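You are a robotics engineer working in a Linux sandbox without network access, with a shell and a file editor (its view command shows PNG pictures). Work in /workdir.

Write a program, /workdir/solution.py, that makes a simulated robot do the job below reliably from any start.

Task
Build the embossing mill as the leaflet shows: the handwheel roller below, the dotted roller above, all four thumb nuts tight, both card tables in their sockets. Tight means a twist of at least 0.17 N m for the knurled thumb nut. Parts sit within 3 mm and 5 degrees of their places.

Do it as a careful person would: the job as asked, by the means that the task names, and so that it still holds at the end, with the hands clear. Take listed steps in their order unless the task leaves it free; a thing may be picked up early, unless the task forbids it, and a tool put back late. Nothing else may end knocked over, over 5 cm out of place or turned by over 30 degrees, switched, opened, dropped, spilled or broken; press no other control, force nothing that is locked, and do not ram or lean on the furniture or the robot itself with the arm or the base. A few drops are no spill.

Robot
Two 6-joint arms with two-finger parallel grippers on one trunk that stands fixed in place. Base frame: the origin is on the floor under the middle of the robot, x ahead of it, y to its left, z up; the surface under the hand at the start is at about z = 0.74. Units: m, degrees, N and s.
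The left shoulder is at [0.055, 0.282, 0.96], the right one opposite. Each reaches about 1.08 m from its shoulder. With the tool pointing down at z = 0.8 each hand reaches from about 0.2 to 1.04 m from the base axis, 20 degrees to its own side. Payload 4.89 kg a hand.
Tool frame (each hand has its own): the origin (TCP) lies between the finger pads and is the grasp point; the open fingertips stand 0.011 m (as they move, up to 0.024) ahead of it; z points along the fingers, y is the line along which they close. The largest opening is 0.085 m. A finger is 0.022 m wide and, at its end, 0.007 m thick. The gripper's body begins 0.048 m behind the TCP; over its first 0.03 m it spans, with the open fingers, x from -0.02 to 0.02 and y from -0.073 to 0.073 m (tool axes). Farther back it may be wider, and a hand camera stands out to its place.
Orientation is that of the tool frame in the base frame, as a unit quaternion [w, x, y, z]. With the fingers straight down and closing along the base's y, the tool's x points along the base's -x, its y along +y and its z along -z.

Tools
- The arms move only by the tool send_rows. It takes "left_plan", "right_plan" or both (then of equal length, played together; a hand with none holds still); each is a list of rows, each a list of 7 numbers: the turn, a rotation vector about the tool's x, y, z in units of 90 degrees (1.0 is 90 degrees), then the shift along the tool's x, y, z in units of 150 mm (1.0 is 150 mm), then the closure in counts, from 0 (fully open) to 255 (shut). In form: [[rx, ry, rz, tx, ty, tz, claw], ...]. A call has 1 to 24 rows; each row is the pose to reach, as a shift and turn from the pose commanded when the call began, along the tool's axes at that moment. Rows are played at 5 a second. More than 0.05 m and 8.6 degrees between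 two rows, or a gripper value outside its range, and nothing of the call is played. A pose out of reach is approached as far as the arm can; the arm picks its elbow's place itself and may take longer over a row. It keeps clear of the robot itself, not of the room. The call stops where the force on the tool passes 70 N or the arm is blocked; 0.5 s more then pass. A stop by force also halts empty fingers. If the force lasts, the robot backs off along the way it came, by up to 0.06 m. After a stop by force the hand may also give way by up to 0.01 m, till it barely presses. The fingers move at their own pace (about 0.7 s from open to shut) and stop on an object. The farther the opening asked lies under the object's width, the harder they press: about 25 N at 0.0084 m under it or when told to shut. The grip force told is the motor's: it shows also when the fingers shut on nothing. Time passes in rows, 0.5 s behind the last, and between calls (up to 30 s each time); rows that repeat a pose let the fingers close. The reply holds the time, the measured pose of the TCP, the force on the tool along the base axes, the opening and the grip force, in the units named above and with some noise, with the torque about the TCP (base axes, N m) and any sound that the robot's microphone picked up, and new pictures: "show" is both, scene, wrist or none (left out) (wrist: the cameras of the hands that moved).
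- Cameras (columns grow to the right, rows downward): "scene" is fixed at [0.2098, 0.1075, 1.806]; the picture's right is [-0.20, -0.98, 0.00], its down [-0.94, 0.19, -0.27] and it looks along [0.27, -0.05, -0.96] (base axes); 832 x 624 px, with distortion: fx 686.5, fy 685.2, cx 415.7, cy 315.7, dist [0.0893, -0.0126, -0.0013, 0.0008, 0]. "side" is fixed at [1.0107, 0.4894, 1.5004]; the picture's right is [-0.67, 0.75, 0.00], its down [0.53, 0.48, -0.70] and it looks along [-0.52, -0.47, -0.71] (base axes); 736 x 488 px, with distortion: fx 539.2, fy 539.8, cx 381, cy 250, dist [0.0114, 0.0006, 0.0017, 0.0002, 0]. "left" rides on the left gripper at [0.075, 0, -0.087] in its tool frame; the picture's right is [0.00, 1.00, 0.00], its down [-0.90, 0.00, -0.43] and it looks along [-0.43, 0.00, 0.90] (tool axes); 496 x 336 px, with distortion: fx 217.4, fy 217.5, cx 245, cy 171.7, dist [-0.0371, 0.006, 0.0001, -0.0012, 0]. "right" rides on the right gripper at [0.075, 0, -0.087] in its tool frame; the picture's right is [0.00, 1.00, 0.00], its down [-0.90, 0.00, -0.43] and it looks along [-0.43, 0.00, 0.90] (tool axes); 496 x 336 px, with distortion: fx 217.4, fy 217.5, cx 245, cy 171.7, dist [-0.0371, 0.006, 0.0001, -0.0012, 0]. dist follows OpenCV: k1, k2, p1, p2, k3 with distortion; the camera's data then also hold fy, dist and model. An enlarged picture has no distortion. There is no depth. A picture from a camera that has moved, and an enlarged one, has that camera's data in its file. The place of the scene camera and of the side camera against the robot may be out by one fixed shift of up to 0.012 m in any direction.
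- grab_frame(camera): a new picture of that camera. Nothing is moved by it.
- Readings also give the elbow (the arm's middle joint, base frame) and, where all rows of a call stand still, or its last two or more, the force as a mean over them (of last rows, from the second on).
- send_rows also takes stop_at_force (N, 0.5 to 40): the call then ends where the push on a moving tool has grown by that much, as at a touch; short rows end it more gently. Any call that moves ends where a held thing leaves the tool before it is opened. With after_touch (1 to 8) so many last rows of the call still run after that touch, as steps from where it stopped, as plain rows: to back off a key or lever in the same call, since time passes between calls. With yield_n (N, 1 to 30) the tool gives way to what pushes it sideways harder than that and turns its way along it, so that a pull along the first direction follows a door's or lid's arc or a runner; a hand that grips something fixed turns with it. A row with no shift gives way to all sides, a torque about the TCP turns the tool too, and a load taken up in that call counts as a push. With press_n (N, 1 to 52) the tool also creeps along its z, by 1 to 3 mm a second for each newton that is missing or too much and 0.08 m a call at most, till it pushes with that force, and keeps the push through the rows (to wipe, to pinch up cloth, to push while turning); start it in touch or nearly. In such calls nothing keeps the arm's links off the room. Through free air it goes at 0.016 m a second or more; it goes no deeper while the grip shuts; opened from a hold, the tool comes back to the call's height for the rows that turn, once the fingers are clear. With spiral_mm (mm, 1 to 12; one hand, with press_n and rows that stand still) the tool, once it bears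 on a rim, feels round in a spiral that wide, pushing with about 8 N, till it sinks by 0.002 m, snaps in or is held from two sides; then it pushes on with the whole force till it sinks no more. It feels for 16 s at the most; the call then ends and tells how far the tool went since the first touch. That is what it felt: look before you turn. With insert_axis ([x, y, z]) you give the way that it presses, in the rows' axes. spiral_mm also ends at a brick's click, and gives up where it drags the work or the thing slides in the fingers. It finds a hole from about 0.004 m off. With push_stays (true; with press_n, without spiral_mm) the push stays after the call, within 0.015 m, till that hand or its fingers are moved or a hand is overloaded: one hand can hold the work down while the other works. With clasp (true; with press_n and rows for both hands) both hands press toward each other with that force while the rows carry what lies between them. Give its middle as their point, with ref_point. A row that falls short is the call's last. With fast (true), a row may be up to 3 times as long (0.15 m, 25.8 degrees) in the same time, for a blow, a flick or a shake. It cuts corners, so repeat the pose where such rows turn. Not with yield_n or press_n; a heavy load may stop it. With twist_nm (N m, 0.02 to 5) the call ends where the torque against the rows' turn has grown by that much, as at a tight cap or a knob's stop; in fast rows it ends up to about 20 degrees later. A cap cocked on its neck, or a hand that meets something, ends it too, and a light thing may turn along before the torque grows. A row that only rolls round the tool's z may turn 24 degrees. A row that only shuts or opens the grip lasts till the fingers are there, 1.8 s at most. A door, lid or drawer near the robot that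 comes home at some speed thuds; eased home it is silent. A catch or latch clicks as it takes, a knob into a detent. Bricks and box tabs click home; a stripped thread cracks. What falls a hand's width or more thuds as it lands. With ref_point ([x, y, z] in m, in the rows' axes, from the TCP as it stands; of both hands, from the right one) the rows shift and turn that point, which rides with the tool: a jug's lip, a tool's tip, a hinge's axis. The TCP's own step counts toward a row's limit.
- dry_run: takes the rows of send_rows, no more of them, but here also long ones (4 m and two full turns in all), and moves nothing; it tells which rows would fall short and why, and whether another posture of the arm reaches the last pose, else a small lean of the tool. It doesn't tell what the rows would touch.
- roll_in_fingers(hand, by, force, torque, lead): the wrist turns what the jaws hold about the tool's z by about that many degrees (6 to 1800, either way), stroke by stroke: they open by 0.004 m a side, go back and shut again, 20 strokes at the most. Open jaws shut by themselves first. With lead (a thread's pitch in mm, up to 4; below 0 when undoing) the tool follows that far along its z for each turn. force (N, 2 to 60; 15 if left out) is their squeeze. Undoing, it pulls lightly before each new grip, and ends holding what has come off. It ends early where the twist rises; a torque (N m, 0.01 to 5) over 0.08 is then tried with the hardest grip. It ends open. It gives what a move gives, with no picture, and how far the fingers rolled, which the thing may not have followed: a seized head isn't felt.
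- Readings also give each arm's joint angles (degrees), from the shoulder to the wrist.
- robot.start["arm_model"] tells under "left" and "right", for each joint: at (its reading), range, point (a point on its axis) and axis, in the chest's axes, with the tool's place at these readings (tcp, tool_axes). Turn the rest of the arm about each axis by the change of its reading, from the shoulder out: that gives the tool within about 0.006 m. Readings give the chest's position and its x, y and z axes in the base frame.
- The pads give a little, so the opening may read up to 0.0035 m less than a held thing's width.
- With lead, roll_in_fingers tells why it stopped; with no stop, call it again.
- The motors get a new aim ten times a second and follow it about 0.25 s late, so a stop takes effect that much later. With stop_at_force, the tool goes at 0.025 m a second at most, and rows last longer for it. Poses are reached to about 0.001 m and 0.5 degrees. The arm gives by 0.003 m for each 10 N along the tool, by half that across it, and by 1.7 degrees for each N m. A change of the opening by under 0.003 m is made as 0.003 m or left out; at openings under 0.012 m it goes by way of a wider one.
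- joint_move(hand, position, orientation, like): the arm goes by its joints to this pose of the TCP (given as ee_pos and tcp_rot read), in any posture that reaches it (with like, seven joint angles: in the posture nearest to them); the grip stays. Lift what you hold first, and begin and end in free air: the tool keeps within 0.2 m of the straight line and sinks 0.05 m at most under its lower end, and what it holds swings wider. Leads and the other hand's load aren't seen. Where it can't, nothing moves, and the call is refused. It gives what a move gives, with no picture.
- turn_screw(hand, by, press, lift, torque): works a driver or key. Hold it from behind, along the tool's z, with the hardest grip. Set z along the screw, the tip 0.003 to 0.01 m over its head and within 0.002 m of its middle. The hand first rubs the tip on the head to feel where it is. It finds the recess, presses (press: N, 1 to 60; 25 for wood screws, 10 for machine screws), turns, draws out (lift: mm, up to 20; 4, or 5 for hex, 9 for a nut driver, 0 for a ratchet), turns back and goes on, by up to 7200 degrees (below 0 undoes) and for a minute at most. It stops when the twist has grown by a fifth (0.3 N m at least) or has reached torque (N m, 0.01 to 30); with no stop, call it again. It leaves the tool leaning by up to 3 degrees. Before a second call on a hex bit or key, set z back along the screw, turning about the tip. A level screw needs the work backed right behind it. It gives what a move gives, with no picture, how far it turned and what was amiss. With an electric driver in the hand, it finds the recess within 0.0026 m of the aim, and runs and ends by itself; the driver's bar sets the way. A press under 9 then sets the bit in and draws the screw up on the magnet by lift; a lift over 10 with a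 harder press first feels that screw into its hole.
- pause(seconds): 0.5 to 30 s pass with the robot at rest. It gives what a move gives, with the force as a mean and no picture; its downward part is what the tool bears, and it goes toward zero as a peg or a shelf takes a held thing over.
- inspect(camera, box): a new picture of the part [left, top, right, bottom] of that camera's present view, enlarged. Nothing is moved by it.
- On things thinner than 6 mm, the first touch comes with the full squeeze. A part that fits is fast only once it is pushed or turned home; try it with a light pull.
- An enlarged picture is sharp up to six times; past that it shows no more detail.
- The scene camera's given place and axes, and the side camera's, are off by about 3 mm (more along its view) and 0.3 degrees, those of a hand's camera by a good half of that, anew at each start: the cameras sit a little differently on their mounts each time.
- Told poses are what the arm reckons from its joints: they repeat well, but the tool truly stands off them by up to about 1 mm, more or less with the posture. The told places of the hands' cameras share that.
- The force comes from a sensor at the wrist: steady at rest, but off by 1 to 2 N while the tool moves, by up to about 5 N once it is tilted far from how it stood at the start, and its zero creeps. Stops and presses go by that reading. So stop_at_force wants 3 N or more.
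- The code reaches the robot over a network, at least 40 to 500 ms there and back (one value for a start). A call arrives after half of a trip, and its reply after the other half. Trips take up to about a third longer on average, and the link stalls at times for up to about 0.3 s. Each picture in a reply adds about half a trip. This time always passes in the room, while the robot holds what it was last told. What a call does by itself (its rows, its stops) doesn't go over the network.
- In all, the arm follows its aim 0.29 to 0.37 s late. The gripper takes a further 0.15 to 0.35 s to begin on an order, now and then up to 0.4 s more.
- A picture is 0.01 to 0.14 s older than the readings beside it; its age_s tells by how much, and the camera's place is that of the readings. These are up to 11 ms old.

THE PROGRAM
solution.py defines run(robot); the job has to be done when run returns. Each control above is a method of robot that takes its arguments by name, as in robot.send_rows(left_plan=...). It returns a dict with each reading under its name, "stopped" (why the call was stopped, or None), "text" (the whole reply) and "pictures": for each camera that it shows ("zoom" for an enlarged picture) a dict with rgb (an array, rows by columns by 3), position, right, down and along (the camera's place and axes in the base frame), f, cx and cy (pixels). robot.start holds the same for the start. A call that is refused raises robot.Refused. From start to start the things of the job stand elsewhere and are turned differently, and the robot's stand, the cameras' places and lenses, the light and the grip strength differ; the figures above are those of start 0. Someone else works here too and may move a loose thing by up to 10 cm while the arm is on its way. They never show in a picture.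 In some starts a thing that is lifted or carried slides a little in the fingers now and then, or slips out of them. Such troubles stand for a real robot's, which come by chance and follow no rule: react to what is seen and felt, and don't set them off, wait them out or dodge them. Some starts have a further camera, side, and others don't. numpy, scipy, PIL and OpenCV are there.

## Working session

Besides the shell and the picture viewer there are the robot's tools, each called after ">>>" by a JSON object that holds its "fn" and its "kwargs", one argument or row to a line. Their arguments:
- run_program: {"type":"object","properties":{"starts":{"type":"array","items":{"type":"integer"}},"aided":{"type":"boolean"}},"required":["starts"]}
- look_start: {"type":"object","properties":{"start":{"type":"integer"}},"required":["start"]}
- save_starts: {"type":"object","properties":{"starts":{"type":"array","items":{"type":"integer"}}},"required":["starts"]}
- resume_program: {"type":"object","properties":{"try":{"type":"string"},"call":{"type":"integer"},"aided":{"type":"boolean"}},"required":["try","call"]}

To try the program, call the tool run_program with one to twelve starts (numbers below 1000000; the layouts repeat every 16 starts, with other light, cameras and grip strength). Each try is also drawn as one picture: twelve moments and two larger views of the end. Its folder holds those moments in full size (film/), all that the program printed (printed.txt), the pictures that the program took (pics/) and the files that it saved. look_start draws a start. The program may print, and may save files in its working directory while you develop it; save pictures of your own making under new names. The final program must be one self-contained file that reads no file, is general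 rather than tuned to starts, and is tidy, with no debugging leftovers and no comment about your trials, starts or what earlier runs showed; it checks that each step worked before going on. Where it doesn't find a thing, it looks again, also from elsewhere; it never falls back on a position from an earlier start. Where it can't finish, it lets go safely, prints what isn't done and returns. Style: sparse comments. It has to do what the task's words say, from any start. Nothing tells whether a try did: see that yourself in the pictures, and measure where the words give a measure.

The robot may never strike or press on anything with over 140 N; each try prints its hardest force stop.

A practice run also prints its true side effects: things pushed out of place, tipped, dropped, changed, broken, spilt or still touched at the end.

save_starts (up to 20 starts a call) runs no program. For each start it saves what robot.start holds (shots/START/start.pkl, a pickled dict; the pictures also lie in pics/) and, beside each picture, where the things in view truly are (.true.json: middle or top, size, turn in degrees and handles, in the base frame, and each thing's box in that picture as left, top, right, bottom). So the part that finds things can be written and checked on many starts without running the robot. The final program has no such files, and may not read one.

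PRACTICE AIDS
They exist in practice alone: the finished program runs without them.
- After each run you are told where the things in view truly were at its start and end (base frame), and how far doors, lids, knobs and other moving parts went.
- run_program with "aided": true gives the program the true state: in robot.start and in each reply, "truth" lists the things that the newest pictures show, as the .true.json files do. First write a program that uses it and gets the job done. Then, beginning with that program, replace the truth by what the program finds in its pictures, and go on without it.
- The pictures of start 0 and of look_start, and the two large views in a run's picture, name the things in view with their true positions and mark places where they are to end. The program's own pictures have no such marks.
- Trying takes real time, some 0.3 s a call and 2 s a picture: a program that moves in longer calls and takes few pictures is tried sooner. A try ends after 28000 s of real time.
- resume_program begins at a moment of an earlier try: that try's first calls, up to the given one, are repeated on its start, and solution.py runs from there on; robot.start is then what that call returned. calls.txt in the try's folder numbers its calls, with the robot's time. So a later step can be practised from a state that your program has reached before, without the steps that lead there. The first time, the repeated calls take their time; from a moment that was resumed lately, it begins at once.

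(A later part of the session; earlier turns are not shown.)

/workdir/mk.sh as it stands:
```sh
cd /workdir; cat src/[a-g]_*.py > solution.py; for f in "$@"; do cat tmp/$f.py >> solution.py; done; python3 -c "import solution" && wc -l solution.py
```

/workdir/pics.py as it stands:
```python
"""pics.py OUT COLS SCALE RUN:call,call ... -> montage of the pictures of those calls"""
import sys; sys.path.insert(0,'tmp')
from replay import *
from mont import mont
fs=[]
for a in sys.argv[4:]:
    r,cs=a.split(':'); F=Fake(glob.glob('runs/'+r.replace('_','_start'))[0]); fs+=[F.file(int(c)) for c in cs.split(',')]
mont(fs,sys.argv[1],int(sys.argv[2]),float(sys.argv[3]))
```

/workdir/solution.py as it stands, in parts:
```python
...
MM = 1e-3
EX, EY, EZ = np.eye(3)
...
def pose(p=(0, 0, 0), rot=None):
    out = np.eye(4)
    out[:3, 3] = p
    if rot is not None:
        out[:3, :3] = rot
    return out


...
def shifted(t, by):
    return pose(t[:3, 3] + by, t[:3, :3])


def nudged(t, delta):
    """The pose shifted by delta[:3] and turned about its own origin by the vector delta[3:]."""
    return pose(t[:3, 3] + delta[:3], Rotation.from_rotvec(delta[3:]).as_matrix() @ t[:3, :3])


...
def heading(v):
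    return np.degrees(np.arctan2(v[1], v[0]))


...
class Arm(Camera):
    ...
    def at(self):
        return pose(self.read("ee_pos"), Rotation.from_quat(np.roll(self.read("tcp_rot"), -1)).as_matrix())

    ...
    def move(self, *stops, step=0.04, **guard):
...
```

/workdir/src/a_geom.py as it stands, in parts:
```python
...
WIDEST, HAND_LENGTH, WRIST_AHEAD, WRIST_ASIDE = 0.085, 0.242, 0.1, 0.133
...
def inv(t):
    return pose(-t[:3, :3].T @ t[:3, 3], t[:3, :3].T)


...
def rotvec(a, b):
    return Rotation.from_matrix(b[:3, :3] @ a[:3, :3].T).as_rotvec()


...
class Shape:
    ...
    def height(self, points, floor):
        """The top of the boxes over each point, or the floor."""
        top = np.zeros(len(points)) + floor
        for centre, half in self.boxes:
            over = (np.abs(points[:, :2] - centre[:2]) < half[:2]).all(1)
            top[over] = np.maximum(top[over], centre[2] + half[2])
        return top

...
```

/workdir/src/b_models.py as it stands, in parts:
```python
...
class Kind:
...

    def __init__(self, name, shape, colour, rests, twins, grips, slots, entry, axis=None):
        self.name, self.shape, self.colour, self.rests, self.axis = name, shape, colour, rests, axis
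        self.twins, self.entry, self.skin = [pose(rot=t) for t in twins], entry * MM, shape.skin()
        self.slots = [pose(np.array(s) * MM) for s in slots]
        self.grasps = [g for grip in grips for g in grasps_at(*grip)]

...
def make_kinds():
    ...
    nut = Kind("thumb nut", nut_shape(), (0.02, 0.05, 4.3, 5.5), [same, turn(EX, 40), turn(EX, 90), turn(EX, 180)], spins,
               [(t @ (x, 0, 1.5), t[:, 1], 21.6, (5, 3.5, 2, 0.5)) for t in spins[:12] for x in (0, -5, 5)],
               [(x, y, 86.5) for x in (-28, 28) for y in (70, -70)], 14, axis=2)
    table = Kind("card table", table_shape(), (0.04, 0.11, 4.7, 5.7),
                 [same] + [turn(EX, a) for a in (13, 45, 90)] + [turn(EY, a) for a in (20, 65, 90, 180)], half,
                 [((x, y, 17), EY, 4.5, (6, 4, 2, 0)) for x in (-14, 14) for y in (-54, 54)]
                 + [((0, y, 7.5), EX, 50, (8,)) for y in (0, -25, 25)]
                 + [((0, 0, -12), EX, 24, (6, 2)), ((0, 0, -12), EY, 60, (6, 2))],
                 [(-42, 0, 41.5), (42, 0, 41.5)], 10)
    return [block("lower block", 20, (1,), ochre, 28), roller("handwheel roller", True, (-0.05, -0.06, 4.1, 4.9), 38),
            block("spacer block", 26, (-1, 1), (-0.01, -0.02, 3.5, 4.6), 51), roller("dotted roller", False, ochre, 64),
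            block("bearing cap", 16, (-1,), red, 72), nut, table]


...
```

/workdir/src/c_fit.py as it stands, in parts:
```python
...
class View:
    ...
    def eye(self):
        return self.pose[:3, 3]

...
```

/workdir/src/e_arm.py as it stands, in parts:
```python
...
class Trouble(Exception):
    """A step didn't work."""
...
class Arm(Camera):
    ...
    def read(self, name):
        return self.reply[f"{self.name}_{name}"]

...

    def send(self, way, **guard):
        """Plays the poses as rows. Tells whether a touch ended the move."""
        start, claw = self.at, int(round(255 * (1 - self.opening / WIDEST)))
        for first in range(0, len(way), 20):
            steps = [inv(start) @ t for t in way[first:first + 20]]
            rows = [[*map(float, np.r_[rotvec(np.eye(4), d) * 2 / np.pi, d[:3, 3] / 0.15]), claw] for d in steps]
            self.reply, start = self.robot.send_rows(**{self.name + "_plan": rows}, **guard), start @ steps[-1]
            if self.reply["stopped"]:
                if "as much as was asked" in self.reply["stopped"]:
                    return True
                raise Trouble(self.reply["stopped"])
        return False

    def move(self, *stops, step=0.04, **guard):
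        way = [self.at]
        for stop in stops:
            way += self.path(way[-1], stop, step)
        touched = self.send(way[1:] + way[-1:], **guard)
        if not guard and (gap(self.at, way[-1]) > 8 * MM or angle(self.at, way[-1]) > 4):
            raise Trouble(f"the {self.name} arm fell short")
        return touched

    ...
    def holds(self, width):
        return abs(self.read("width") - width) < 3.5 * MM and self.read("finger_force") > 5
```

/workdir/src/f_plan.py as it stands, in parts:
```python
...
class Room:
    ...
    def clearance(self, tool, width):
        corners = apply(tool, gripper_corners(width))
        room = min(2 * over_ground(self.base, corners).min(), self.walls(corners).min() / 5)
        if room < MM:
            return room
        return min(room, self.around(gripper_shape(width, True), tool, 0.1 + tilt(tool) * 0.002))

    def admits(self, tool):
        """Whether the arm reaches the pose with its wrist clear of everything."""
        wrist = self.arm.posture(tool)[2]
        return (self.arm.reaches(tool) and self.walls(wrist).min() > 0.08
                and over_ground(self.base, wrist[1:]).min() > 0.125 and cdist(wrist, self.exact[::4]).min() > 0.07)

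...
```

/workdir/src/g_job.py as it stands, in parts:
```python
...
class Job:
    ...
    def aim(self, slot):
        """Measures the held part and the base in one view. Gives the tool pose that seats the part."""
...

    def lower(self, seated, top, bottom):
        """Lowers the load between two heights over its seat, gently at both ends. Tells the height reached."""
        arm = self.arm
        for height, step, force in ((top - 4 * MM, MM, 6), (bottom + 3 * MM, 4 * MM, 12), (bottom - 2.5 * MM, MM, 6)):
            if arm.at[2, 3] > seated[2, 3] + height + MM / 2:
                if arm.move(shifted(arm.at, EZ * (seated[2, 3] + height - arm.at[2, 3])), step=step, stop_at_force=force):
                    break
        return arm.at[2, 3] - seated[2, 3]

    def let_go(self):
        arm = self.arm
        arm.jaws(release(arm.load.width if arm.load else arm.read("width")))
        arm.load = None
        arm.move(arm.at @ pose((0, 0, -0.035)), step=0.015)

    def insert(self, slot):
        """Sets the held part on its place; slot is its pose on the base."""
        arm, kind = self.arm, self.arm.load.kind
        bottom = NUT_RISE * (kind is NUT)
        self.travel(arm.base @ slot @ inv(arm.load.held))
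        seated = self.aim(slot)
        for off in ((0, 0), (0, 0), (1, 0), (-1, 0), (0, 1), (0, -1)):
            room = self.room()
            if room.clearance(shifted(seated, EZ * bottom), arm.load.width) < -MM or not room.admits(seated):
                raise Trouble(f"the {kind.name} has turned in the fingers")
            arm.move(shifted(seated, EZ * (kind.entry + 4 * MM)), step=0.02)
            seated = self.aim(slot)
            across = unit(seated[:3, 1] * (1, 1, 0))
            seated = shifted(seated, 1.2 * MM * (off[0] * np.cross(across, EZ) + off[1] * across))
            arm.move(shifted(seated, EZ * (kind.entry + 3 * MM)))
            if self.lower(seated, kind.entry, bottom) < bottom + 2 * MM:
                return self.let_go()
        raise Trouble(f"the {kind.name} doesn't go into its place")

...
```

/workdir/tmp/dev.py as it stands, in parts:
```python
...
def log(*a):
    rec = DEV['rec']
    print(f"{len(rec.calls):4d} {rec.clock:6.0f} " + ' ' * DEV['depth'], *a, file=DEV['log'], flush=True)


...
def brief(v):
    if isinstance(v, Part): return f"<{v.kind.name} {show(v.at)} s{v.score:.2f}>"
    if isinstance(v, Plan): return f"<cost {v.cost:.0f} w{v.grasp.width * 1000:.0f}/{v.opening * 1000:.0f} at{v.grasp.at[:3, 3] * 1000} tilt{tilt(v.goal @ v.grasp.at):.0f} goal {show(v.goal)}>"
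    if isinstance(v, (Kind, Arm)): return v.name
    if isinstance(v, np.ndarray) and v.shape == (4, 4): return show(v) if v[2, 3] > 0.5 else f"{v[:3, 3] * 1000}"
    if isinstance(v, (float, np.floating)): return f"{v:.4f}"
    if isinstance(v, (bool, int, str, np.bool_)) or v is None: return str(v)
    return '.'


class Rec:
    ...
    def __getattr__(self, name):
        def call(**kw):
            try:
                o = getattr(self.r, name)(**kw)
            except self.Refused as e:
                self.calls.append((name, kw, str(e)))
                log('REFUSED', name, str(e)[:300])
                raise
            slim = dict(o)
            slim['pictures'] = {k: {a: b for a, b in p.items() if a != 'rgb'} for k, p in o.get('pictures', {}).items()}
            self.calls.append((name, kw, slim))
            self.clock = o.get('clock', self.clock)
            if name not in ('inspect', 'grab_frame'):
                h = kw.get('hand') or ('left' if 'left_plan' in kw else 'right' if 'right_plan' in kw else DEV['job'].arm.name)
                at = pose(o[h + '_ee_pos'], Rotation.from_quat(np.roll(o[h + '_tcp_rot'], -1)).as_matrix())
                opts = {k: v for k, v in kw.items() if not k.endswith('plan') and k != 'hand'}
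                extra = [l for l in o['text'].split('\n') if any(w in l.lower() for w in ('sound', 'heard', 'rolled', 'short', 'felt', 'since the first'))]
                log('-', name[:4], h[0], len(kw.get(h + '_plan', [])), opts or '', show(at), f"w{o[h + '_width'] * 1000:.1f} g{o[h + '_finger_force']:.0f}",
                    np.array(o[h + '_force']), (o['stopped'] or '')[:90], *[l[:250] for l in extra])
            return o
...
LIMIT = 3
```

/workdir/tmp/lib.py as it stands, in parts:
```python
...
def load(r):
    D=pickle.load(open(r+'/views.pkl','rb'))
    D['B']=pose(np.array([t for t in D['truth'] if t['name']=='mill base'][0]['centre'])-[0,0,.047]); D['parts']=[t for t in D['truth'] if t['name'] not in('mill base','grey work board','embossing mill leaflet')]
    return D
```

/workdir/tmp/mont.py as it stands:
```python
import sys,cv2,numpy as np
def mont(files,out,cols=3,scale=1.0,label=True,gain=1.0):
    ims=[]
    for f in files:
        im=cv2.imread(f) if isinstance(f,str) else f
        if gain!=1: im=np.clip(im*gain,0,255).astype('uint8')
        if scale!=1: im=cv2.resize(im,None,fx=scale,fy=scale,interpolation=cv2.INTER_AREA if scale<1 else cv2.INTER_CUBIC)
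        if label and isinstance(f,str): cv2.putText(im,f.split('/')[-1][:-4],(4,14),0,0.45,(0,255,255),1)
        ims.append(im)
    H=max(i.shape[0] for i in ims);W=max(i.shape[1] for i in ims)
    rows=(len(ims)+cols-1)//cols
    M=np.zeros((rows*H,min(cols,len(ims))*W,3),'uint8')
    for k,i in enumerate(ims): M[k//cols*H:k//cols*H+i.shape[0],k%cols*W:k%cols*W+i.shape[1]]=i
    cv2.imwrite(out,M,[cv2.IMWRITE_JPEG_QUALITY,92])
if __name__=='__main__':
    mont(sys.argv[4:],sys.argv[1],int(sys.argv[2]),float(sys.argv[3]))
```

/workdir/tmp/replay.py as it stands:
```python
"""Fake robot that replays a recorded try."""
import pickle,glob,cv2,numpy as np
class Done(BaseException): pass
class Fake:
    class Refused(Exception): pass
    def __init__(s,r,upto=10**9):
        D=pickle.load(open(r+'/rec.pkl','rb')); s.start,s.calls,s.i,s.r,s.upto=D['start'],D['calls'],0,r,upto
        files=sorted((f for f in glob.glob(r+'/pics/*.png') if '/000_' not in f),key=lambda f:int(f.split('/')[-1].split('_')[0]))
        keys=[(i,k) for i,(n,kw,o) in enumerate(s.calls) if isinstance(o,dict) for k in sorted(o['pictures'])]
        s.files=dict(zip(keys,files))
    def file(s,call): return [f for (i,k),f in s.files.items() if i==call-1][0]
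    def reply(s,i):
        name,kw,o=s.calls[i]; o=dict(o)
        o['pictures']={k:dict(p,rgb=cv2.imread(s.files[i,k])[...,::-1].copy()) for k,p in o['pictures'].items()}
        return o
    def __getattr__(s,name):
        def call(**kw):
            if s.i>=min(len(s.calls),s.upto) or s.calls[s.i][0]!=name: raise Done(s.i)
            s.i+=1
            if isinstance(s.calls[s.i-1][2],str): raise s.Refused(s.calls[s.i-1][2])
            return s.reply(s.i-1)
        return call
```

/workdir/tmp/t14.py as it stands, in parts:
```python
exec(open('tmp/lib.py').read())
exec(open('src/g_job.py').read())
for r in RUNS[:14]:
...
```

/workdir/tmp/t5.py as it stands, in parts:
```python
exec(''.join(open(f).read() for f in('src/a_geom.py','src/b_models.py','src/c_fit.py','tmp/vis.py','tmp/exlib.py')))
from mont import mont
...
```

View /workdir/tmp/m0.jpg

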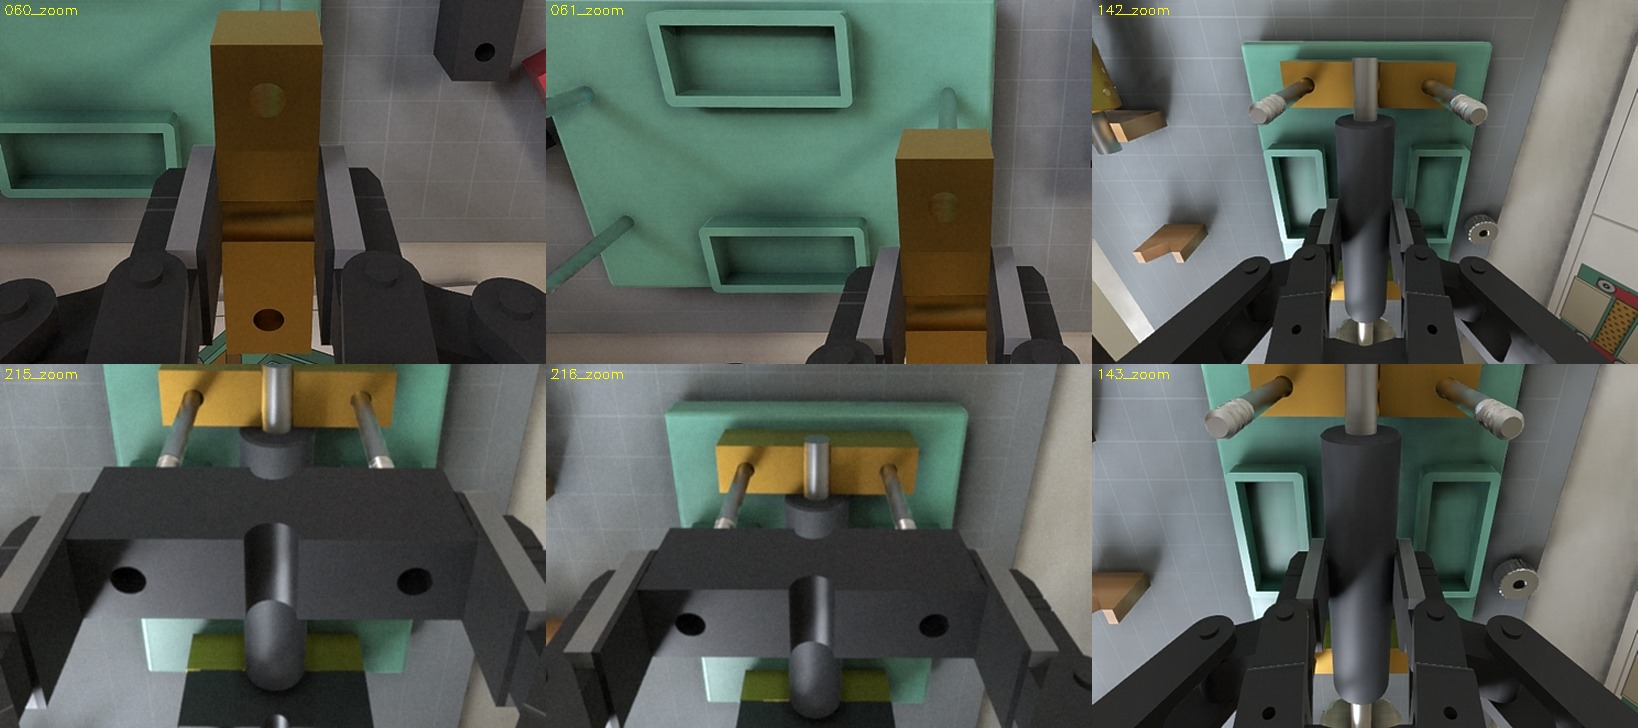

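```bash
cd /workdir
cat > tmp/ex7.py <<'EOF'


def run(robot):
    np.set_printoptions(precision=1, suppress=True, linewidth=200)
    arm = Arm.__new__(Arm)
    arm.robot, arm.name, arm.reply, arm.opening, arm.side = robot, 'left', robot.start, 0.010, 1
    arm.shoulder = np.array([0.055, 0.282, 0.96])
    hover = pose((0.4820, 0.1100, 0.8745), arm.at[:3, :3])
    seat = 0.7955
    for dx, dy, dyaw, sp, pn in ((0, 0, 0, 2, 10), (0.8, 0, 0, 2, 10), (0, -1.6, 0, 3, 10), (1.5, 1.5, 0.5, 3, 10), (0, 0.5, 1.2, 2, 10), (-2.5, 0, 0, 4, 10)):
        arm.move(shifted(arm.at, EZ * (hover[2, 3] - arm.at[2, 3])), step=0.01)
        arm.move(nudged(hover, np.r_[dx * MM, dy * MM, 0, 0, 0, np.radians(dyaw)]))
        print('TRY', dx, dy, dyaw, sp, pn)
        for k in range(3):
            t0 = arm.reply['clock']
            o = arm.reply = robot.send_rows(left_plan=[[0, 0, 0, 0, 0, 0, 225]] * 2, press_n=pn, spiral_mm=sp)
            print(' ', (arm.at[:3, 3] - (0.482, 0.11, seat)) * 1000, arm.at[:3, 2] * 57.3, round(heading(arm.at[:3, 1]), 1), o['left_force'], round(o['clock'] - t0, 1), o['stopped'], '|', o['text'].split('chest axes')[-1].split('\n', 1)[-1][:330])
            if arm.at[2, 3] < seat + 0.003:
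                break
EOF
cat src/[a-f]_*.py tmp/ex7.py > solution.py
```

```text
(no output)
```

>>> {"fn": "resume_program", "kwargs": {
  "try": "010_start113",
  "call": 51
}}

```text
start 113: the program ran to its end; ended at 178 s after 20 calls; force stops 0; side effects: em low0 is still touched; picture: runs/011_start113/film.png
truly, at the start (base frame, m): lower bearing block middle [0.284, 0.044, 0.759], turned 83.0 degrees; lower bearing block middle [0.452, -0.215, 0.759], turned -90.0 degrees; spacer block middle [0.452, 0.185, 0.762], turned -90.0 degrees; spacer block middle [0.446, -0.083, 0.762], turned -74.0 degrees; bearing cap middle [0.521, 0.241, 0.757], turned 124.0 degrees; bearing cap middle [0.484, -0.175, 0.757], turned 80.0 degrees; handwheel roller middle [0.337, -0.091, 0.775], turned -90.0 degrees; dotted roller middle [0.337, 0.155, 0.775], turned -90.0 degrees; card table middle [0.557, 0.383, 0.772], turned -11.0 degrees; card table middle [0.527, -0.296, 0.772], turned 36.0 degrees; knurled thumb nut middle [0.381, 0.203, 0.755], turned -108.0 degrees; knurled thumb nut middle [0.369, 0.352, 0.755], turned -37.0 degrees; knurled thumb nut middle [0.393, -0.256, 0.755], turned 88.0 degrees; knurled thumb nut middle [0.325, -0.249, 0.755], turned 9.0 degrees; embossing mill leaflet middle [0.729, 0.014, 0.873], turned -85.0 degrees; mill base middle [0.482, 0.04, 0.796], turned -90.0 degrees
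truly, at the end (base frame, m): lower bearing block middle [0.482, 0.11, 0.776], turned 90.0 degrees; lower bearing block middle [0.452, -0.215, 0.759], turned -90.0 degrees; spacer block middle [0.452, 0.185, 0.762], turned -90.0 degrees; spacer block middle [0.446, -0.083, 0.762], turned -74.0 degrees; bearing cap middle [0.521, 0.241, 0.757], turned 124.0 degrees; bearing cap middle [0.484, -0.175, 0.757], turned 80.0 degrees; handwheel roller middle [0.337, -0.091, 0.775], turned -90.0 degrees; dotted roller middle [0.337, 0.155, 0.775], turned -90.0 degrees; card table middle [0.557, 0.383, 0.772], turned -11.0 degrees; card table middle [0.527, -0.296, 0.772], turned 36.0 degrees; knurled thumb nut middle [0.381, 0.203, 0.755], turned -108.0 degrees; knurled thumb nut middle [0.369, 0.352, 0.755], turned -37.0 degrees; knurled thumb nut middle [0.393, -0.256, 0.755], turned 88.0 degrees; knurled thumb nut middle [0.325, -0.249, 0.755], turned 9.0 degrees; mill base middle [0.482, 0.04, 0.796], turned -90.0 degrees; grey work board middle [0.422, 0.04, 0.759], turned -90.0 degrees
TRY 0 0 0 2 10
  [ 0.1 -0.5 -0.1] [  0.6   0.6 -57.3] 89.9 [0.1, -0.1, 0.1] 12.8 None | : [[1.0, 0.0, 0.0], [0.0, 1.0, 0.0], [0.0, 0.0, 1.0]]
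TRY 0.8 0 0 2 10
  [0.2 0.3 0. ] [  0.5   0.1 -57.3] 90.5 [-0.3, -0.3, 0.6] 12.1 None | : [[1.0, 0.0, 0.0], [0.0, 1.0, 0.0], [0.0, 0.0, 1.0]]
TRY 0 -1.6 0 3 10
  [-0.1  0.7 -0.2] [  0.7   0.  -57.3] 90.2 [-1.7, 0.1, 0.9] 12.0 None | : [[1.0, 0.0, 0.0], [0.0, 1.0, 0.0], [0.0, 0.0, 1.0]]
TRY 1.5 1.5 0.5 3 10
  [ 0.8  0.3 62.1] [  0.7  -0.  -57.3] 89.9 [-0.4, 0.0, -1.6] 3.9 stopped in row 2 (left hand): it sank and bears again, or is held from two sides; the commanded pose is now the measured one | stopped in row 2 (left hand): it sank and bears again, or is held from two sides; the commanded pose is now the measured one
  [ 0.4 -0.3 -0.4] [  0.6  -0.1 -57.3] 90.0 [-0.1, -0.2, -2.3] 7.9 stopped in row 2 (left hand): it sank and bears again, or is held from two sides; the commanded pose is now the measured one | stopped in row 2 (left hand): it sank and bears again, or is held from two sides; the commanded pose is now the measured one
TRY 0 0.5 1.2 2 10
  [ 0.7  0.  -0.4] [  0.5   0.3 -57.3] 90.3 [-0.5, 0.6, -0.3] 12.0 None | : [[1.0, 0.0, 0.0], [0.0, 1.0, 0.0], [0.0, 0.0, 1.0]]
TRY -2.5 0 0 4 10
  [ 0.   0.5 61.4] [ -0.1   0.5 -57.3] 89.7 [0.6, 0.0, -1.4] 4.5 stopped in row 2 (left hand): it sank and bears again, or is held from two sides; the commanded pose is now the measured one | stopped in row 2 (left hand): it sank and bears again, or is held from two sides; the commanded pose is now the measured one
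  [-0.4  0.5 -0.4] [  0.8   0.1 -57.3] 89.7 [0.5, -0.2, -1.5] 6.3 stopped in row 2 (left hand): it sank and bears again, or is held from two sides; the commanded pose is now the measured one | stopped in row 2 (left hand): it sank and bears again, or is held from two sides; the commanded pose is now the measured one
```

```bash
cd /workdir && python3 - <<'EOF'
s=open('src/e_arm.py').read()
old=s[s.index('    def send(self, way'):s.index('    def move(self')]
new='''    def rows(self, steps):
        claw = int(round(255 * (1 - self.opening / WIDEST)))
        return {self.name + "_plan": [[*map(float, np.r_[rotvec(np.eye(4), d) * 2 / np.pi, d[:3, 3] / 0.15]), claw]
                                      for d in steps]}

    def send(self, way, **guard):
        """Plays the poses as rows. Tells whether a touch ended the move."""
        start = self.at
        for first in range(0, len(way), 20):
            steps = [inv(start) @ t for t in way[first:first + 20]]
            self.reply, start = self.robot.send_rows(**self.rows(steps), **guard), start @ steps[-1]
            if self.reply["stopped"]:
                if "as much as was asked" in self.reply["stopped"]:
                    return True
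                raise Trouble(self.reply["stopped"])
        return False

    def press(self, force, spiral):
        """Pushes the load down, feeling round where it bears on a rim."""
        self.reply = self.robot.send_rows(**self.rows([np.eye(4)] * 2), press_n=force, spiral_mm=spiral,
                                          insert_axis=[float(v) for v in -self.at[2, :3]])

'''
s=s.replace(old,new)
open('src/e_arm.py','w').write(s)
s=open('src/g_job.py').read()
old=s[s.index('    def lower(self'):s.index('    def let_go')]
new='''    def lower(self, seat, spiral):
        """Presses the load down till the tool is at this height. Tells whether it got there."""
        arm = self.arm
        for _ in range(4):
            before = arm.at[2, 3]
            arm.press(arm.load.kind.push, spiral)
            if arm.at[2, 3] < seat + 1.8 * MM:
                return True
            if arm.at[2, 3] > before - MM or not arm.holds(arm.load.width):
                break
        return False

'''
s=s.replace(old,new)
old=s[s.index('        for off in ((0, 0), (0, 0)'):s.index('''        raise Trouble(f"the {kind.name} doesn't go into''')]
new='''        for spiral in (3, 4, 5):
            room = self.room()
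            if room.clearance(shifted(seated, EZ * bottom), arm.load.width) < -MM or not room.admits(seated):
                raise Trouble(f"the {kind.name} has turned in the fingers")
            arm.move(shifted(seated, EZ * (kind.entry + 5 * MM)), step=0.01)
            seated = self.aim(slot)
            arm.move(shifted(seated, EZ * (kind.entry + 3 * MM)))
            if self.lower(seated[2, 3] + bottom, spiral):
                return self.let_go()
            arm.move(shifted(arm.at, EZ * (seated[2, 3] + kind.entry + 5 * MM - arm.at[2, 3])), step=0.005)
'''
s=s.replace(old,new)
open('src/g_job.py','w').write(s)
s=open('src/b_models.py').read()
s=s.replace("slots, entry, axis=None):","slots, entry, axis=None, push=10):").replace("self.name, self.shape, self.colour, self.rests, self.axis = name, shape, colour, rests, axis","self.name, self.shape, self.colour, self.rests, self.axis, self.push = name, shape, colour, rests, axis, push")
s=s.replace("[(-42, 0, 41.5), (42, 0, 41.5)], 10)","[(-42, 0, 41.5), (42, 0, 41.5)], 10, push=5)")
open('src/b_models.py','w').write(s)
s=open('tmp/dev.py').read()
s=s.replace("{v.opening * 1000:.0f}","{(v.opening or 0) * 1000:.0f}")
s=s.replace("""extra = [l for l in o['text'].split('\\n') if any(w in l.lower() for w in ('sound', 'heard', 'rolled', 'short', 'felt', 'since the first'))]""",
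"""extra = [l for l in o['text'].split('\\n') if not l.startswith(('clock', 'left_', 'right_', 'chest ', 'left joints', 'right joints')) and l != o['stopped']]""")
s=s.replace("if not k.endswith('plan') and k != 'hand'}","if not k.endswith('plan') and k not in ('hand', 'insert_axis')}")
open('tmp/dev.py','w').write(s)
EOF
./mk.sh dev
```

```text
1468 solution.py
```

>>> {"fn": "run_program", "kwargs": {
  "starts": [129,146,144,147,149,157]
}}

```text
start 129: the program ran to its end; ended at 1545 s after 419 calls; force stops 0; side effects: none; picture: runs/012_start129/film.png
truly, at the start (base frame, m): lower bearing block middle [0.284, 0.044, 0.759], turned 83.0 degrees; lower bearing block middle [0.452, -0.215, 0.759], turned -90.0 degrees; spacer block middle [0.452, 0.185, 0.762], turned -90.0 degrees; spacer block middle [0.446, -0.083, 0.762], turned -74.0 degrees; bearing cap middle [0.521, 0.241, 0.757], turned 124.0 degrees; bearing cap middle [0.484, -0.175, 0.757], turned 80.0 degrees; handwheel roller middle [0.337, -0.091, 0.775], turned -90.0 degrees; dotted roller middle [0.337, 0.155, 0.775], turned -90.0 degrees; card table middle [0.557, 0.383, 0.772], turned -11.0 degrees; card table middle [0.527, -0.296, 0.772], turned 36.0 degrees; knurled thumb nut middle [0.381, 0.203, 0.755], turned -108.0 degrees; knurled thumb nut middle [0.369, 0.352, 0.755], turned -37.0 degrees; knurled thumb nut middle [0.393, -0.256, 0.755], turned 88.0 degrees; knurled thumb nut middle [0.325, -0.249, 0.755], turned 9.0 degrees; embossing mill leaflet middle [0.729, 0.014, 0.873], turned -85.0 degrees; mill base middle [0.482, 0.04, 0.796], turned -90.0 degrees
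truly, at the end (base frame, m): lower bearing block middle [0.482, 0.11, 0.776], turned 90.0 degrees; lower bearing block middle [0.482, -0.03, 0.776], turned -90.0 degrees; spacer block middle [0.482, 0.11, 0.8], turned -90.0 degrees; spacer block middle [0.482, -0.03, 0.8], turned -90.0 degrees; bearing cap middle [0.482, 0.11, 0.821], turned 90.0 degrees; bearing cap middle [0.482, -0.031, 0.821], turned -90.0 degrees; handwheel roller middle [0.482, 0.026, 0.786], turned -90.0 degrees; dotted roller middle [0.482, 0.041, 0.812], turned -90.0 degrees; card table middle [0.524, 0.04, 0.79], turned -90.0 degrees; card table middle [0.44, 0.04, 0.79], turned 90.0 degrees; knurled thumb nut middle [0.454, 0.11, 0.835], turned -117.0 degrees; knurled thumb nut middle [0.51, 0.11, 0.835], turned -63.0 degrees; knurled thumb nut middle [0.51, -0.03, 0.835], turned 66.0 degrees; knurled thumb nut middle [0.454, -0.03, 0.835], turned -1.0 degrees
all parts are fitted
clock 1544.3 calls 419

start 146: the program ran to its end; ended at 244 s after 142 calls; force stops 0; side effects: none; picture: runs/012_start146/film.png
truly, at the start (base frame, m): lower bearing block middle [0.677, 0.386, 0.759], turned -165.0 degrees; lower bearing block middle [0.621, -0.141, 0.759], turned 9.0 degrees; spacer block middle [0.332, 0.149, 0.75], turned -3.0 degrees; spacer block middle [0.559, 0.166, 0.762], turned -77.0 degrees; bearing cap middle [0.562, 0.281, 0.757], turned -98.0 degrees; bearing cap middle [0.467, -0.272, 0.757], turned 52.0 degrees; handwheel roller middle [0.374, -0.179, 0.767], turned -78.0 degrees; dotted roller middle [0.437, 0.155, 0.775], turned -90.0 degrees; card table middle [0.502, 0.359, 0.772], turned 12.0 degrees; card table middle [0.575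, -0.319, 0.772], turned 96.0 degrees; knurled thumb nut middle [0.472, 0.262, 0.755], turned 8.0 degrees; knurled thumb nut middle [0.484, 0.085, 0.755], turned 41.0 degrees; knurled thumb nut middle [0.662, -0.351, 0.749], turned 116.0 degrees; knurled thumb nut middle [0.396, 0.051, 0.755], turned 19.0 degrees; mill base middle [0.582, 0.04, 0.796], turned -90.0 degrees; grey work board middle [0.522, 0.04, 0.759], turned -90.0 degrees
truly, at the end (base frame, m): lower bearing block middle [0.583, 0.11, 0.776], turned -90.0 degrees; lower bearing block middle [0.581, -0.03, 0.776], turned 90.0 degrees; spacer block middle [0.332, 0.149, 0.75], turned -3.0 degrees; spacer block middle [0.559, 0.166, 0.762], turned -78.0 degrees; bearing cap middle [0.562, 0.281, 0.757], turned -98.0 degrees; bearing cap middle [0.467, -0.272, 0.757], turned 51.0 degrees; handwheel roller middle [0.582, 0.023, 0.786], turned -91.0 degrees; dotted roller middle [0.437, 0.155, 0.775], turned -90.0 degrees; card table middle [0.502, 0.359, 0.772], turned 12.0 degrees; card table middle [0.575, -0.319, 0.772], turned 96.0 degrees; knurled thumb nut middle [0.472, 0.262, 0.755], turned 8.0 degrees; knurled thumb nut middle [0.484, 0.085, 0.755], turned 41.0 degrees; knurled thumb nut middle [0.659, -0.35, 0.749], turned 121.0 degrees; knurled thumb nut middle [0.396, 0.051, 0.755], turned 19.0 degrees; grey work board middle [0.522, 0.04, 0.759], turned -90.0 degrees; mill base middle [0.582, 0.04, 0.796], turned -90.0 degrees
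stopped in row 5 (left hand): the held thing left the tool; the commanded pose is now the measured one; trying again
the fingers missed the spacer block; trying again
stopped: the left arm fell short
^^^^^^^^
  File "solution.py", line 1328, in run
    job.park()
    ~~~~~~~~^^
  File "solution.py", line 1006, in park
    self.travel(aside)
    ~~~~~~~~~~~^^^^^^^
  File "solution.py", line 1001, in travel
    arm.move(*map(self.raised, arm.path(arm.at, self.raised(target), 0.04)))
    ~~~~~~~~^^^^^^^^^^^^^^^^^^^^^^^^^^^^^^^^^^^^^^^^^^^^^^^^^^^^^^^^^^^^^^^^
  File "solution.py", line 825, in move
    raise Trouble(f"the {self.name} arm fell short")
<run_path>.Trouble: the left arm fell short

clock 244.0 calls 142

start 144: the program ran to its end; ended at 1336 s after 478 calls; force stops 0; side effects: none; picture: runs/012_start144/film.png
truly, at the start (base frame, m): lower bearing block middle [0.677, 0.022, 0.759], turned 172.0 degrees; lower bearing block middle [0.54, -0.353, 0.756], turned 112.0 degrees; spacer block middle [0.593, 0.213, 0.762], turned -64.0 degrees; spacer block middle [0.387, 0.04, 0.762], turned 85.0 degrees; bearing cap middle [0.539, 0.379, 0.757], turned 54.0 degrees; bearing cap middle [0.453, -0.225, 0.757], turned 71.0 degrees; handwheel roller middle [0.437, -0.091, 0.775], turned -90.0 degrees; dotted roller middle [0.437, 0.155, 0.775], turned -90.0 degrees; card table middle [0.623, 0.417, 0.772], turned -85.0 degrees; card table middle [0.636, -0.257, 0.772], turned -93.0 degrees; knurled thumb nut middle [0.567, 0.298, 0.755], turned -166.0 degrees; knurled thumb nut middle [0.683, 0.276, 0.755], turned 77.0 degrees; knurled thumb nut middle [0.51, 0.192, 0.755], turned -136.0 degrees; knurled thumb nut middle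 [0.694, -0.207, 0.751], turned 165.0 degrees; mill base middle [0.582, 0.04, 0.796], turned -90.0 degrees; grey work board middle [0.522, 0.04, 0.759], turned -90.0 degrees
truly, at the end (base frame, m): lower bearing block middle [0.582, -0.03, 0.776], turned 90.0 degrees; lower bearing block middle [0.582, 0.11, 0.776], turned 90.0 degrees; spacer block middle [0.582, 0.11, 0.8], turned 90.0 degrees; spacer block middle [0.582, -0.03, 0.8], turned -90.0 degrees; bearing cap middle [0.582, 0.109, 0.821], turned 90.0 degrees; bearing cap middle [0.581, -0.03, 0.821], turned -90.0 degrees; handwheel roller middle [0.582, 0.023, 0.786], turned -90.0 degrees; dotted roller middle [0.582, 0.039, 0.812], turned 90.0 degrees; card table middle [0.623, 0.417, 0.772], turned -85.0 degrees; card table middle [0.636, -0.257, 0.772], turned -93.0 degrees; knurled thumb nut middle [0.61, -0.03, 0.835], turned -176.0 degrees; knurled thumb nut middle [0.554, 0.11, 0.835], turned 68.0 degrees; knurled thumb nut middle [0.61, 0.11, 0.835], turned -155.0 degrees; knurled thumb nut middle [0.696, -0.206, 0.75], turned 160.0 degrees; mill base middle [0.582, 0.04, 0.796], turned -90.0 degrees; grey work board middle [0.522, 0.04, 0.759], turned -90.0 degrees
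the lower block has moved; trying again
stopped in row 4 (right hand): the held thing left the tool; the commanded pose is now the measured one; trying again
the thumb nut has moved; trying again
there is no way to take the thumb nut; trying again
here is no way to take the thumb nut

During handling of the above exception, another exception occurred:

Traceback (most recent call last):
  File "solution.py", line 1442, in run
    _run(DEV['rec'])
    ~~~~^^^^^^^^^^^^
  File "solution.py", line 1323, in run
    job.build()
    ~~~~~~~~~^^
  File "solution.py", line 1314, in build
    self.clear_hand()
    ~~~~~~~~~~~~~~~^^
  File "solution.py", line 1463, in _limited
    raise Abort('too many troubles')
<run_path>.Abort: too many troubles

clock 1335.9 calls 478

start 147: the program ran to its end; ended at 1258 s after 444 calls; force stops 0; side effects: none; picture: runs/012_start147/film.png
truly, at the start (base frame, m): lower bearing block middle [0.605, 0.331, 0.759], turned -13.0 degrees; lower bearing block middle [0.679, -0.209, 0.759], turned 77.0 degrees; spacer block middle [0.516, 0.014, 0.762], turned -56.0 degrees; spacer block middle [0.776, -0.286, 0.762], turned 15.0 degrees; bearing cap middle [0.672, 0.213, 0.757], turned -65.0 degrees; bearing cap middle [0.747, -0.12, 0.757], turned 124.0 degrees; handwheel roller middle [0.49, -0.149, 0.767], turned 99.0 degrees; dotted roller middle [0.537, 0.155, 0.775], turned -90.0 degrees; card table middle [0.732, 0.354, 0.772], turned -92.0 degrees; card table middle [0.653, -0.299, 0.772], turned 165.0 degrees; knurled thumb nut middle [0.556, 0.272, 0.755], turned -95.0 degrees; knurled thumb nut middle [0.718, 0.266, 0.755], turned -178.0 degrees; knurled thumb nut middle [0.557, -0.243, 0.755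], turned 96.0 degrees; knurled thumb nut middle [0.592, -0.065, 0.755], turned -100.0 degrees; mill base middle [0.682, 0.04, 0.796], turned -90.0 degrees; grey work board middle [0.622, 0.04, 0.759], turned -90.0 degrees
truly, at the end (base frame, m): lower bearing block middle [0.682, 0.11, 0.776], turned -90.0 degrees; lower bearing block middle [0.682, -0.031, 0.776], turned 90.0 degrees; spacer block middle [0.682, 0.11, 0.8], turned -90.0 degrees; spacer block middle [0.682, -0.03, 0.8], turned -90.0 degrees; bearing cap middle [0.682, 0.11, 0.821], turned -90.0 degrees; bearing cap middle [0.681, -0.03, 0.821], turned 89.0 degrees; handwheel roller middle [0.682, 0.023, 0.786], turned -90.0 degrees; dotted roller middle [0.682, 0.039, 0.812], turned -90.0 degrees; card table middle [0.732, 0.354, 0.772], turned -92.0 degrees; card table middle [0.607, -0.254, 0.772], turned 164.0 degrees; knurled thumb nut middle [0.654, 0.11, 0.835], turned -113.0 degrees; knurled thumb nut middle [0.71, 0.11, 0.835], turned 94.0 degrees; knurled thumb nut middle [0.557, -0.243, 0.755], turned 96.0 degrees; knurled thumb nut middle [0.654, -0.03, 0.835], turned -119.0 degrees; grey work board middle [0.622, 0.04, 0.759], turned -90.0 degrees; mill base middle [0.682, 0.04, 0.796], turned -90.0 degrees
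stopped in row 4 (left hand): the held thing left the tool; the commanded pose is now the measured one; trying again
the thumb nut isn't where it seemed to be; trying again
the thumb nut isn't where it seemed to be; trying again
the thumb nut has moved; trying again
th>.Trouble: the thumb nut has moved

During handling of the above exception, another exception occurred:

Traceback (most recent call last):
  File "solution.py", line 1442, in run
    _run(DEV['rec'])
    ~~~~^^^^^^^^^^^^
  File "solution.py", line 1323, in run
    job.build()
    ~~~~~~~~~^^
  File "solution.py", line 1314, in build
    self.clear_hand()
    ~~~~~~~~~~~~~~~^^
  File "solution.py", line 1463, in _limited
    raise Abort('too many troubles')
<run_path>.Abort: too many troubles

clock 1258.1 calls 444

start 149: the program ran to its end; ended at 521 s after 281 calls; force stops 0; side effects: none; picture: runs/012_start149/film.png
truly, at the start (base frame, m): lower bearing block middle [0.627, 0.248, 0.759], turned 77.0 degrees; lower bearing block middle [0.481, -0.237, 0.759], turned -41.0 degrees; spacer block middle [0.552, 0.185, 0.762], turned -90.0 degrees; spacer block middle [0.637, -0.369, 0.75], turned 75.0 degrees; bearing cap middle [0.483, -0.067, 0.757], turned 179.0 degrees; bearing cap middle [0.585, -0.203, 0.757], turned -21.0 degrees; handwheel roller middle [0.437, -0.091, 0.775], turned -90.0 degrees; dotted roller middle [0.437, 0.155, 0.775], turned -90.0 degrees; card table middle [0.589, 0.386, 0.772], turned 173.0 degrees; card table middle [0.555, -0.317, 0.772], turned 88.0 degrees; knurled thumb nut middle [0.389, 0.1, 0.755], turned 11.0 degrees; knurled thumb nut middle [0.483, 0.376, 0.755], turned 162.0 degrees; knurled thumb nut middle [0.673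, -0.205, 0.755], turned 90.0 degrees; knurled thumb nut middle [0.385, -0.013, 0.755], turned -26.0 degrees; mill base middle [0.582, 0.04, 0.796], turned -90.0 degrees; grey work board middle [0.522, 0.04, 0.759], turned -90.0 degrees
truly, at the end (base frame, m): lower bearing block middle [0.582, 0.11, 0.776], turned 90.0 degrees; lower bearing block middle [0.581, -0.031, 0.776], turned -90.0 degrees; spacer block middle [0.581, 0.11, 0.8], turned -90.0 degrees; spacer block middle [0.581, -0.031, 0.8], turned -90.0 degrees; bearing cap middle [0.483, -0.067, 0.757], turned 179.0 degrees; bearing cap middle [0.585, -0.203, 0.757], turned -21.0 degrees; handwheel roller middle [0.581, 0.022, 0.786], turned -90.0 degrees; dotted roller middle [0.437, 0.155, 0.775], turned -90.0 degrees; card table middle [0.589, 0.386, 0.772], turned 173.0 degrees; card table middle [0.555, -0.317, 0.772], turned 88.0 degrees; knurled thumb nut middle [0.389, 0.1, 0.755], turned 11.0 degrees; knurled thumb nut middle [0.483, 0.376, 0.755], turned 162.0 degrees; knurled thumb nut middle [0.673, -0.205, 0.755], turned 90.0 degrees; knurled thumb nut middle [0.385, -0.013, 0.755], turned -26.0 degrees; grey work board middle [0.522, 0.04, 0.759], turned -90.0 degrees; mill base middle [0.582, 0.039, 0.796], turned -90.0 degrees
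the lower block has moved; trying again
the spacer block isn't on its place; trying again
the spacer block isn't where it seemed to be; trying again
the spacer block isn't where it seemed to be; trying again
er block isn't where it seemed to be

During handling of the above exception, another exception occurred:

Traceback (most recent call last):
  File "solution.py", line 1442, in run
    _run(DEV['rec'])
    ~~~~^^^^^^^^^^^^
  File "solution.py", line 1323, in run
    job.build()
    ~~~~~~~~~^^
  File "solution.py", line 1314, in build
    self.clear_hand()
    ~~~~~~~~~~~~~~~^^
  File "solution.py", line 1463, in _limited
    raise Abort('too many troubles')
<run_path>.Abort: too many troubles

clock 521.1 calls 281

start 157: the program ran to its end; ended at 1413 s after 420 calls; force stops 0; side effects: none; picture: runs/012_start157/film.png
truly, at the start (base frame, m): lower bearing block middle [0.782, 0.309, 0.759], turned -100.0 degrees; lower bearing block middle [0.543, -0.249, 0.759], turned -131.0 degrees; spacer block middle [0.55, 0.348, 0.762], turned 178.0 degrees; spacer block middle [0.692, 0.157, 0.762], turned 90.0 degrees; bearing cap middle [0.48, 0.245, 0.757], turned -167.0 degrees; bearing cap middle [0.635, -0.186, 0.757], turned -142.0 degrees; handwheel roller middle [0.537, -0.091, 0.775], turned -90.0 degrees; dotted roller middle [0.537, 0.155, 0.775], turned -90.0 degrees; card table middle [0.77, 0.429, 0.771], turned -102.0 degrees; card table middle [0.61, -0.383, 0.76], turned -31.0 degrees; knurled thumb nut middle [0.779, 0.167, 0.755], turned -73.0 degrees; knurled thumb nut middle [0.659, 0.434, 0.746], turned 117.0 degrees; knurled thumb nut middle [0.778, 0.008, 0.755], turned -93.0 degrees; knurled thumb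 nut middle [0.446, -0.122, 0.751], turned 93.0 degrees; mill base middle [0.682, 0.04, 0.796], turned -90.0 degrees; grey work board middle [0.622, 0.04, 0.759], turned -90.0 degrees
truly, at the end (base frame, m): lower bearing block middle [0.682, 0.11, 0.776], turned -90.0 degrees; lower bearing block middle [0.682, -0.03, 0.776], turned -90.0 degrees; spacer block middle [0.681, 0.11, 0.8], turned -90.0 degrees; spacer block middle [0.682, -0.03, 0.8], turned -90.0 degrees; bearing cap middle [0.682, 0.11, 0.821], turned -89.0 degrees; bearing cap middle [0.682, -0.03, 0.821], turned -90.0 degrees; handwheel roller middle [0.682, 0.023, 0.786], turned -90.0 degrees; dotted roller middle [0.682, 0.041, 0.812], turned -90.0 degrees; card table middle [0.77, 0.432, 0.77], turned -100.0 degrees; card table middle [0.61, -0.383, 0.76], turned -31.0 degrees; knurled thumb nut middle [0.654, 0.11, 0.835], turned -118.0 degrees; knurled thumb nut middle [0.71, 0.11, 0.835], turned -166.0 degrees; knurled thumb nut middle [0.71, -0.03, 0.835], turned -110.0 degrees; knurled thumb nut middle [0.446, -0.122, 0.751], turned 93.0 degrees; mill base middle [0.682, 0.04, 0.796], turned -90.0 degrees; grey work board middle [0.622, 0.04, 0.759], turned -90.0 degrees
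there is no way to take the thumb nut; trying again
there is no way to take the thumb nut; trying again
the thumb nut isn't where it seemed to be; trying again
the thumb nut has moved; trying again
th>.Trouble: the thumb nut has moved

During handling of the above exception, another exception occurred:

Traceback (most recent call last):
  File "solution.py", line 1442, in run
    _run(DEV['rec'])
    ~~~~^^^^^^^^^^^^
  File "solution.py", line 1323, in run
    job.build()
    ~~~~~~~~~^^
  File "solution.py", line 1314, in build
    self.clear_hand()
    ~~~~~~~~~~~~~~~^^
  File "solution.py", line 1463, in _limited
    raise Abort('too many troubles')
<run_path>.Abort: too many troubles

clock 1412.0 calls 420
```

```bash
cd /workdir
sed -n '/fit_one spacer/,$p' runs/012_start146/log.txt | cut -c1-220 | head -90
```

```text
 129    224  fit_one spacer block 0.0000
 129    224   use left
 130    228    - send r 13  [ 177.1 -379.5  351.6] z[  0.    0.2 -57.3] h89.9 w35.3 g0 [-0.5 -0.6 -0.3] 
 130    228   examine <spacer block [-251.4  108.2    2.2] z[57.2 -2.4  0.5] h153.8 s0.68>
 131    232    - send l 16  [-182.7  107.1  145. ] z[-16.9   0.3 -54.7] h89.8 w84.8 g0 [ 0.3  0.2 -0.7] 
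 133    234    - send l 6  [-278.2  108.2  158.7] z[ 17.8  -0.1 -54.5] h89.9 w84.8 g0 [-0.1 -1.5  1.1] 
 134    234   = examine <spacer block [-250.   108.4    1.1] z[57.2 -2.4 -0. ] h-73.0 s0.60> cpu 1.4
 134    234   plan spacer block [-250.   108.4    1.1] z[57.2 -2.4 -0. ] h-73.0 . . 0.0000
 134    234   = plan <cost 36 w78/85 at[  0.   11.2 -11.2] tilt45 goal [ 0. 70. 51.] z[ -0.   -0.  -57.3] h-90.0> cpu 0.5
 134    234   pick <spacer block [-250.   108.4    1.1] z[57.2 -2.4 -0. ] h-73.0 s0.60> <cost 36 w78/85 at[  0.   11.2 -11.2] tilt45 goal [ 0. 70. 51.] z[ -0.   -0.  -57.3] h-90.0>
 135    237    - send l 5  [-292.5  110.1  123.5] z[ 40.3  -1.2 -40.7] h87.8 w84.8 g0 [ 0.  -0.1  2.4] 
 136    238    - send l 3  [-292.4  109.6   51.7] z[ 40.6  -1.8 -40.4] h87.6 w84.8 g0 [-0.7 -0.8  2.2]  left hand out of reach, approached as far as the arm can: row 2 (row 2: the arm would meet the robot's body; short b
 137    238      fit pick s0.87 d[-0.8  0.2  0.9] a0.4
 138    239    - send l 11 {'stop_at_force': 6} [-292.9  109.4   51.7] z[ 40.6  -1.9 -40.4] h87.5 w84.8 g0 [-0.7 -0.9  2.1]  left hand out of reach, approached as far as the arm can: row 1 (row 1: the arm would meet the 
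 139    241    - send l 1  [-292.9  109.4   51.7] z[ 40.6  -1.9 -40.4] h87.5 w68.0 g0 [-0.5 -0.7  2.1] 
 139    241    TROUBLE pick the fingers missed the spacer block
 139    241   TROUBLE fit_one the fingers missed the spacer block
 139    241  clear_hand
 139    241  survey
 140    242   - send l 4  [-293.3  109.5  128.8] z[ 40.6  -1.9 -40.4] h87.5 w68.0 g0 [-0.7 -0.5  1.9] 
 141    243   - send l 18  [-283.4  117.4  133. ] z[ 39.8  -1.7 -41.2] h87.5 w68.0 g0 [ 0.1 -0.7  2.4]  left hand out of reach, approached as far as the arm can: row 1 (row 1: the arm would meet the robot's body; short b
 141    243   TROUBLE survey the left arm fell short
 141    243  clear_hand
 142    244  - send l 18  [-283.4  117.2  133. ] z[ 39.8  -1.7 -41.2] h87.5 w68.0 g0 [-0.1 -0.8  2.2]  left hand out of reach, approached as far as the arm can: row 1 (row 1: the arm would meet the robot's body; short by
Traceback (most recent call last):
  File "solution.py", line 1442, in run
    _run(DEV['rec'])
    ~~~~^^^^^^^^^^^^
  File "solution.py", line 1328, in run
    job.park()
    ~~~~~~~~^^
  File "solution.py", line 1006, in park
    self.travel(aside)
    ~~~~~~~~~~~^^^^^^^
  File "solution.py", line 1001, in travel
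    arm.move(*map(self.raised, arm.path(arm.at, self.raised(target), 0.04)))
    ~~~~~~~~^^^^^^^^^^^^^^^^^^^^^^^^^^^^^^^^^^^^^^^^^^^^^^^^^^^^^^^^^^^^^^^^
  File "solution.py", line 825, in move
    raise Trouble(f"the {self.name} arm fell short")
<run_path>.Trouble: the left arm fell short
```

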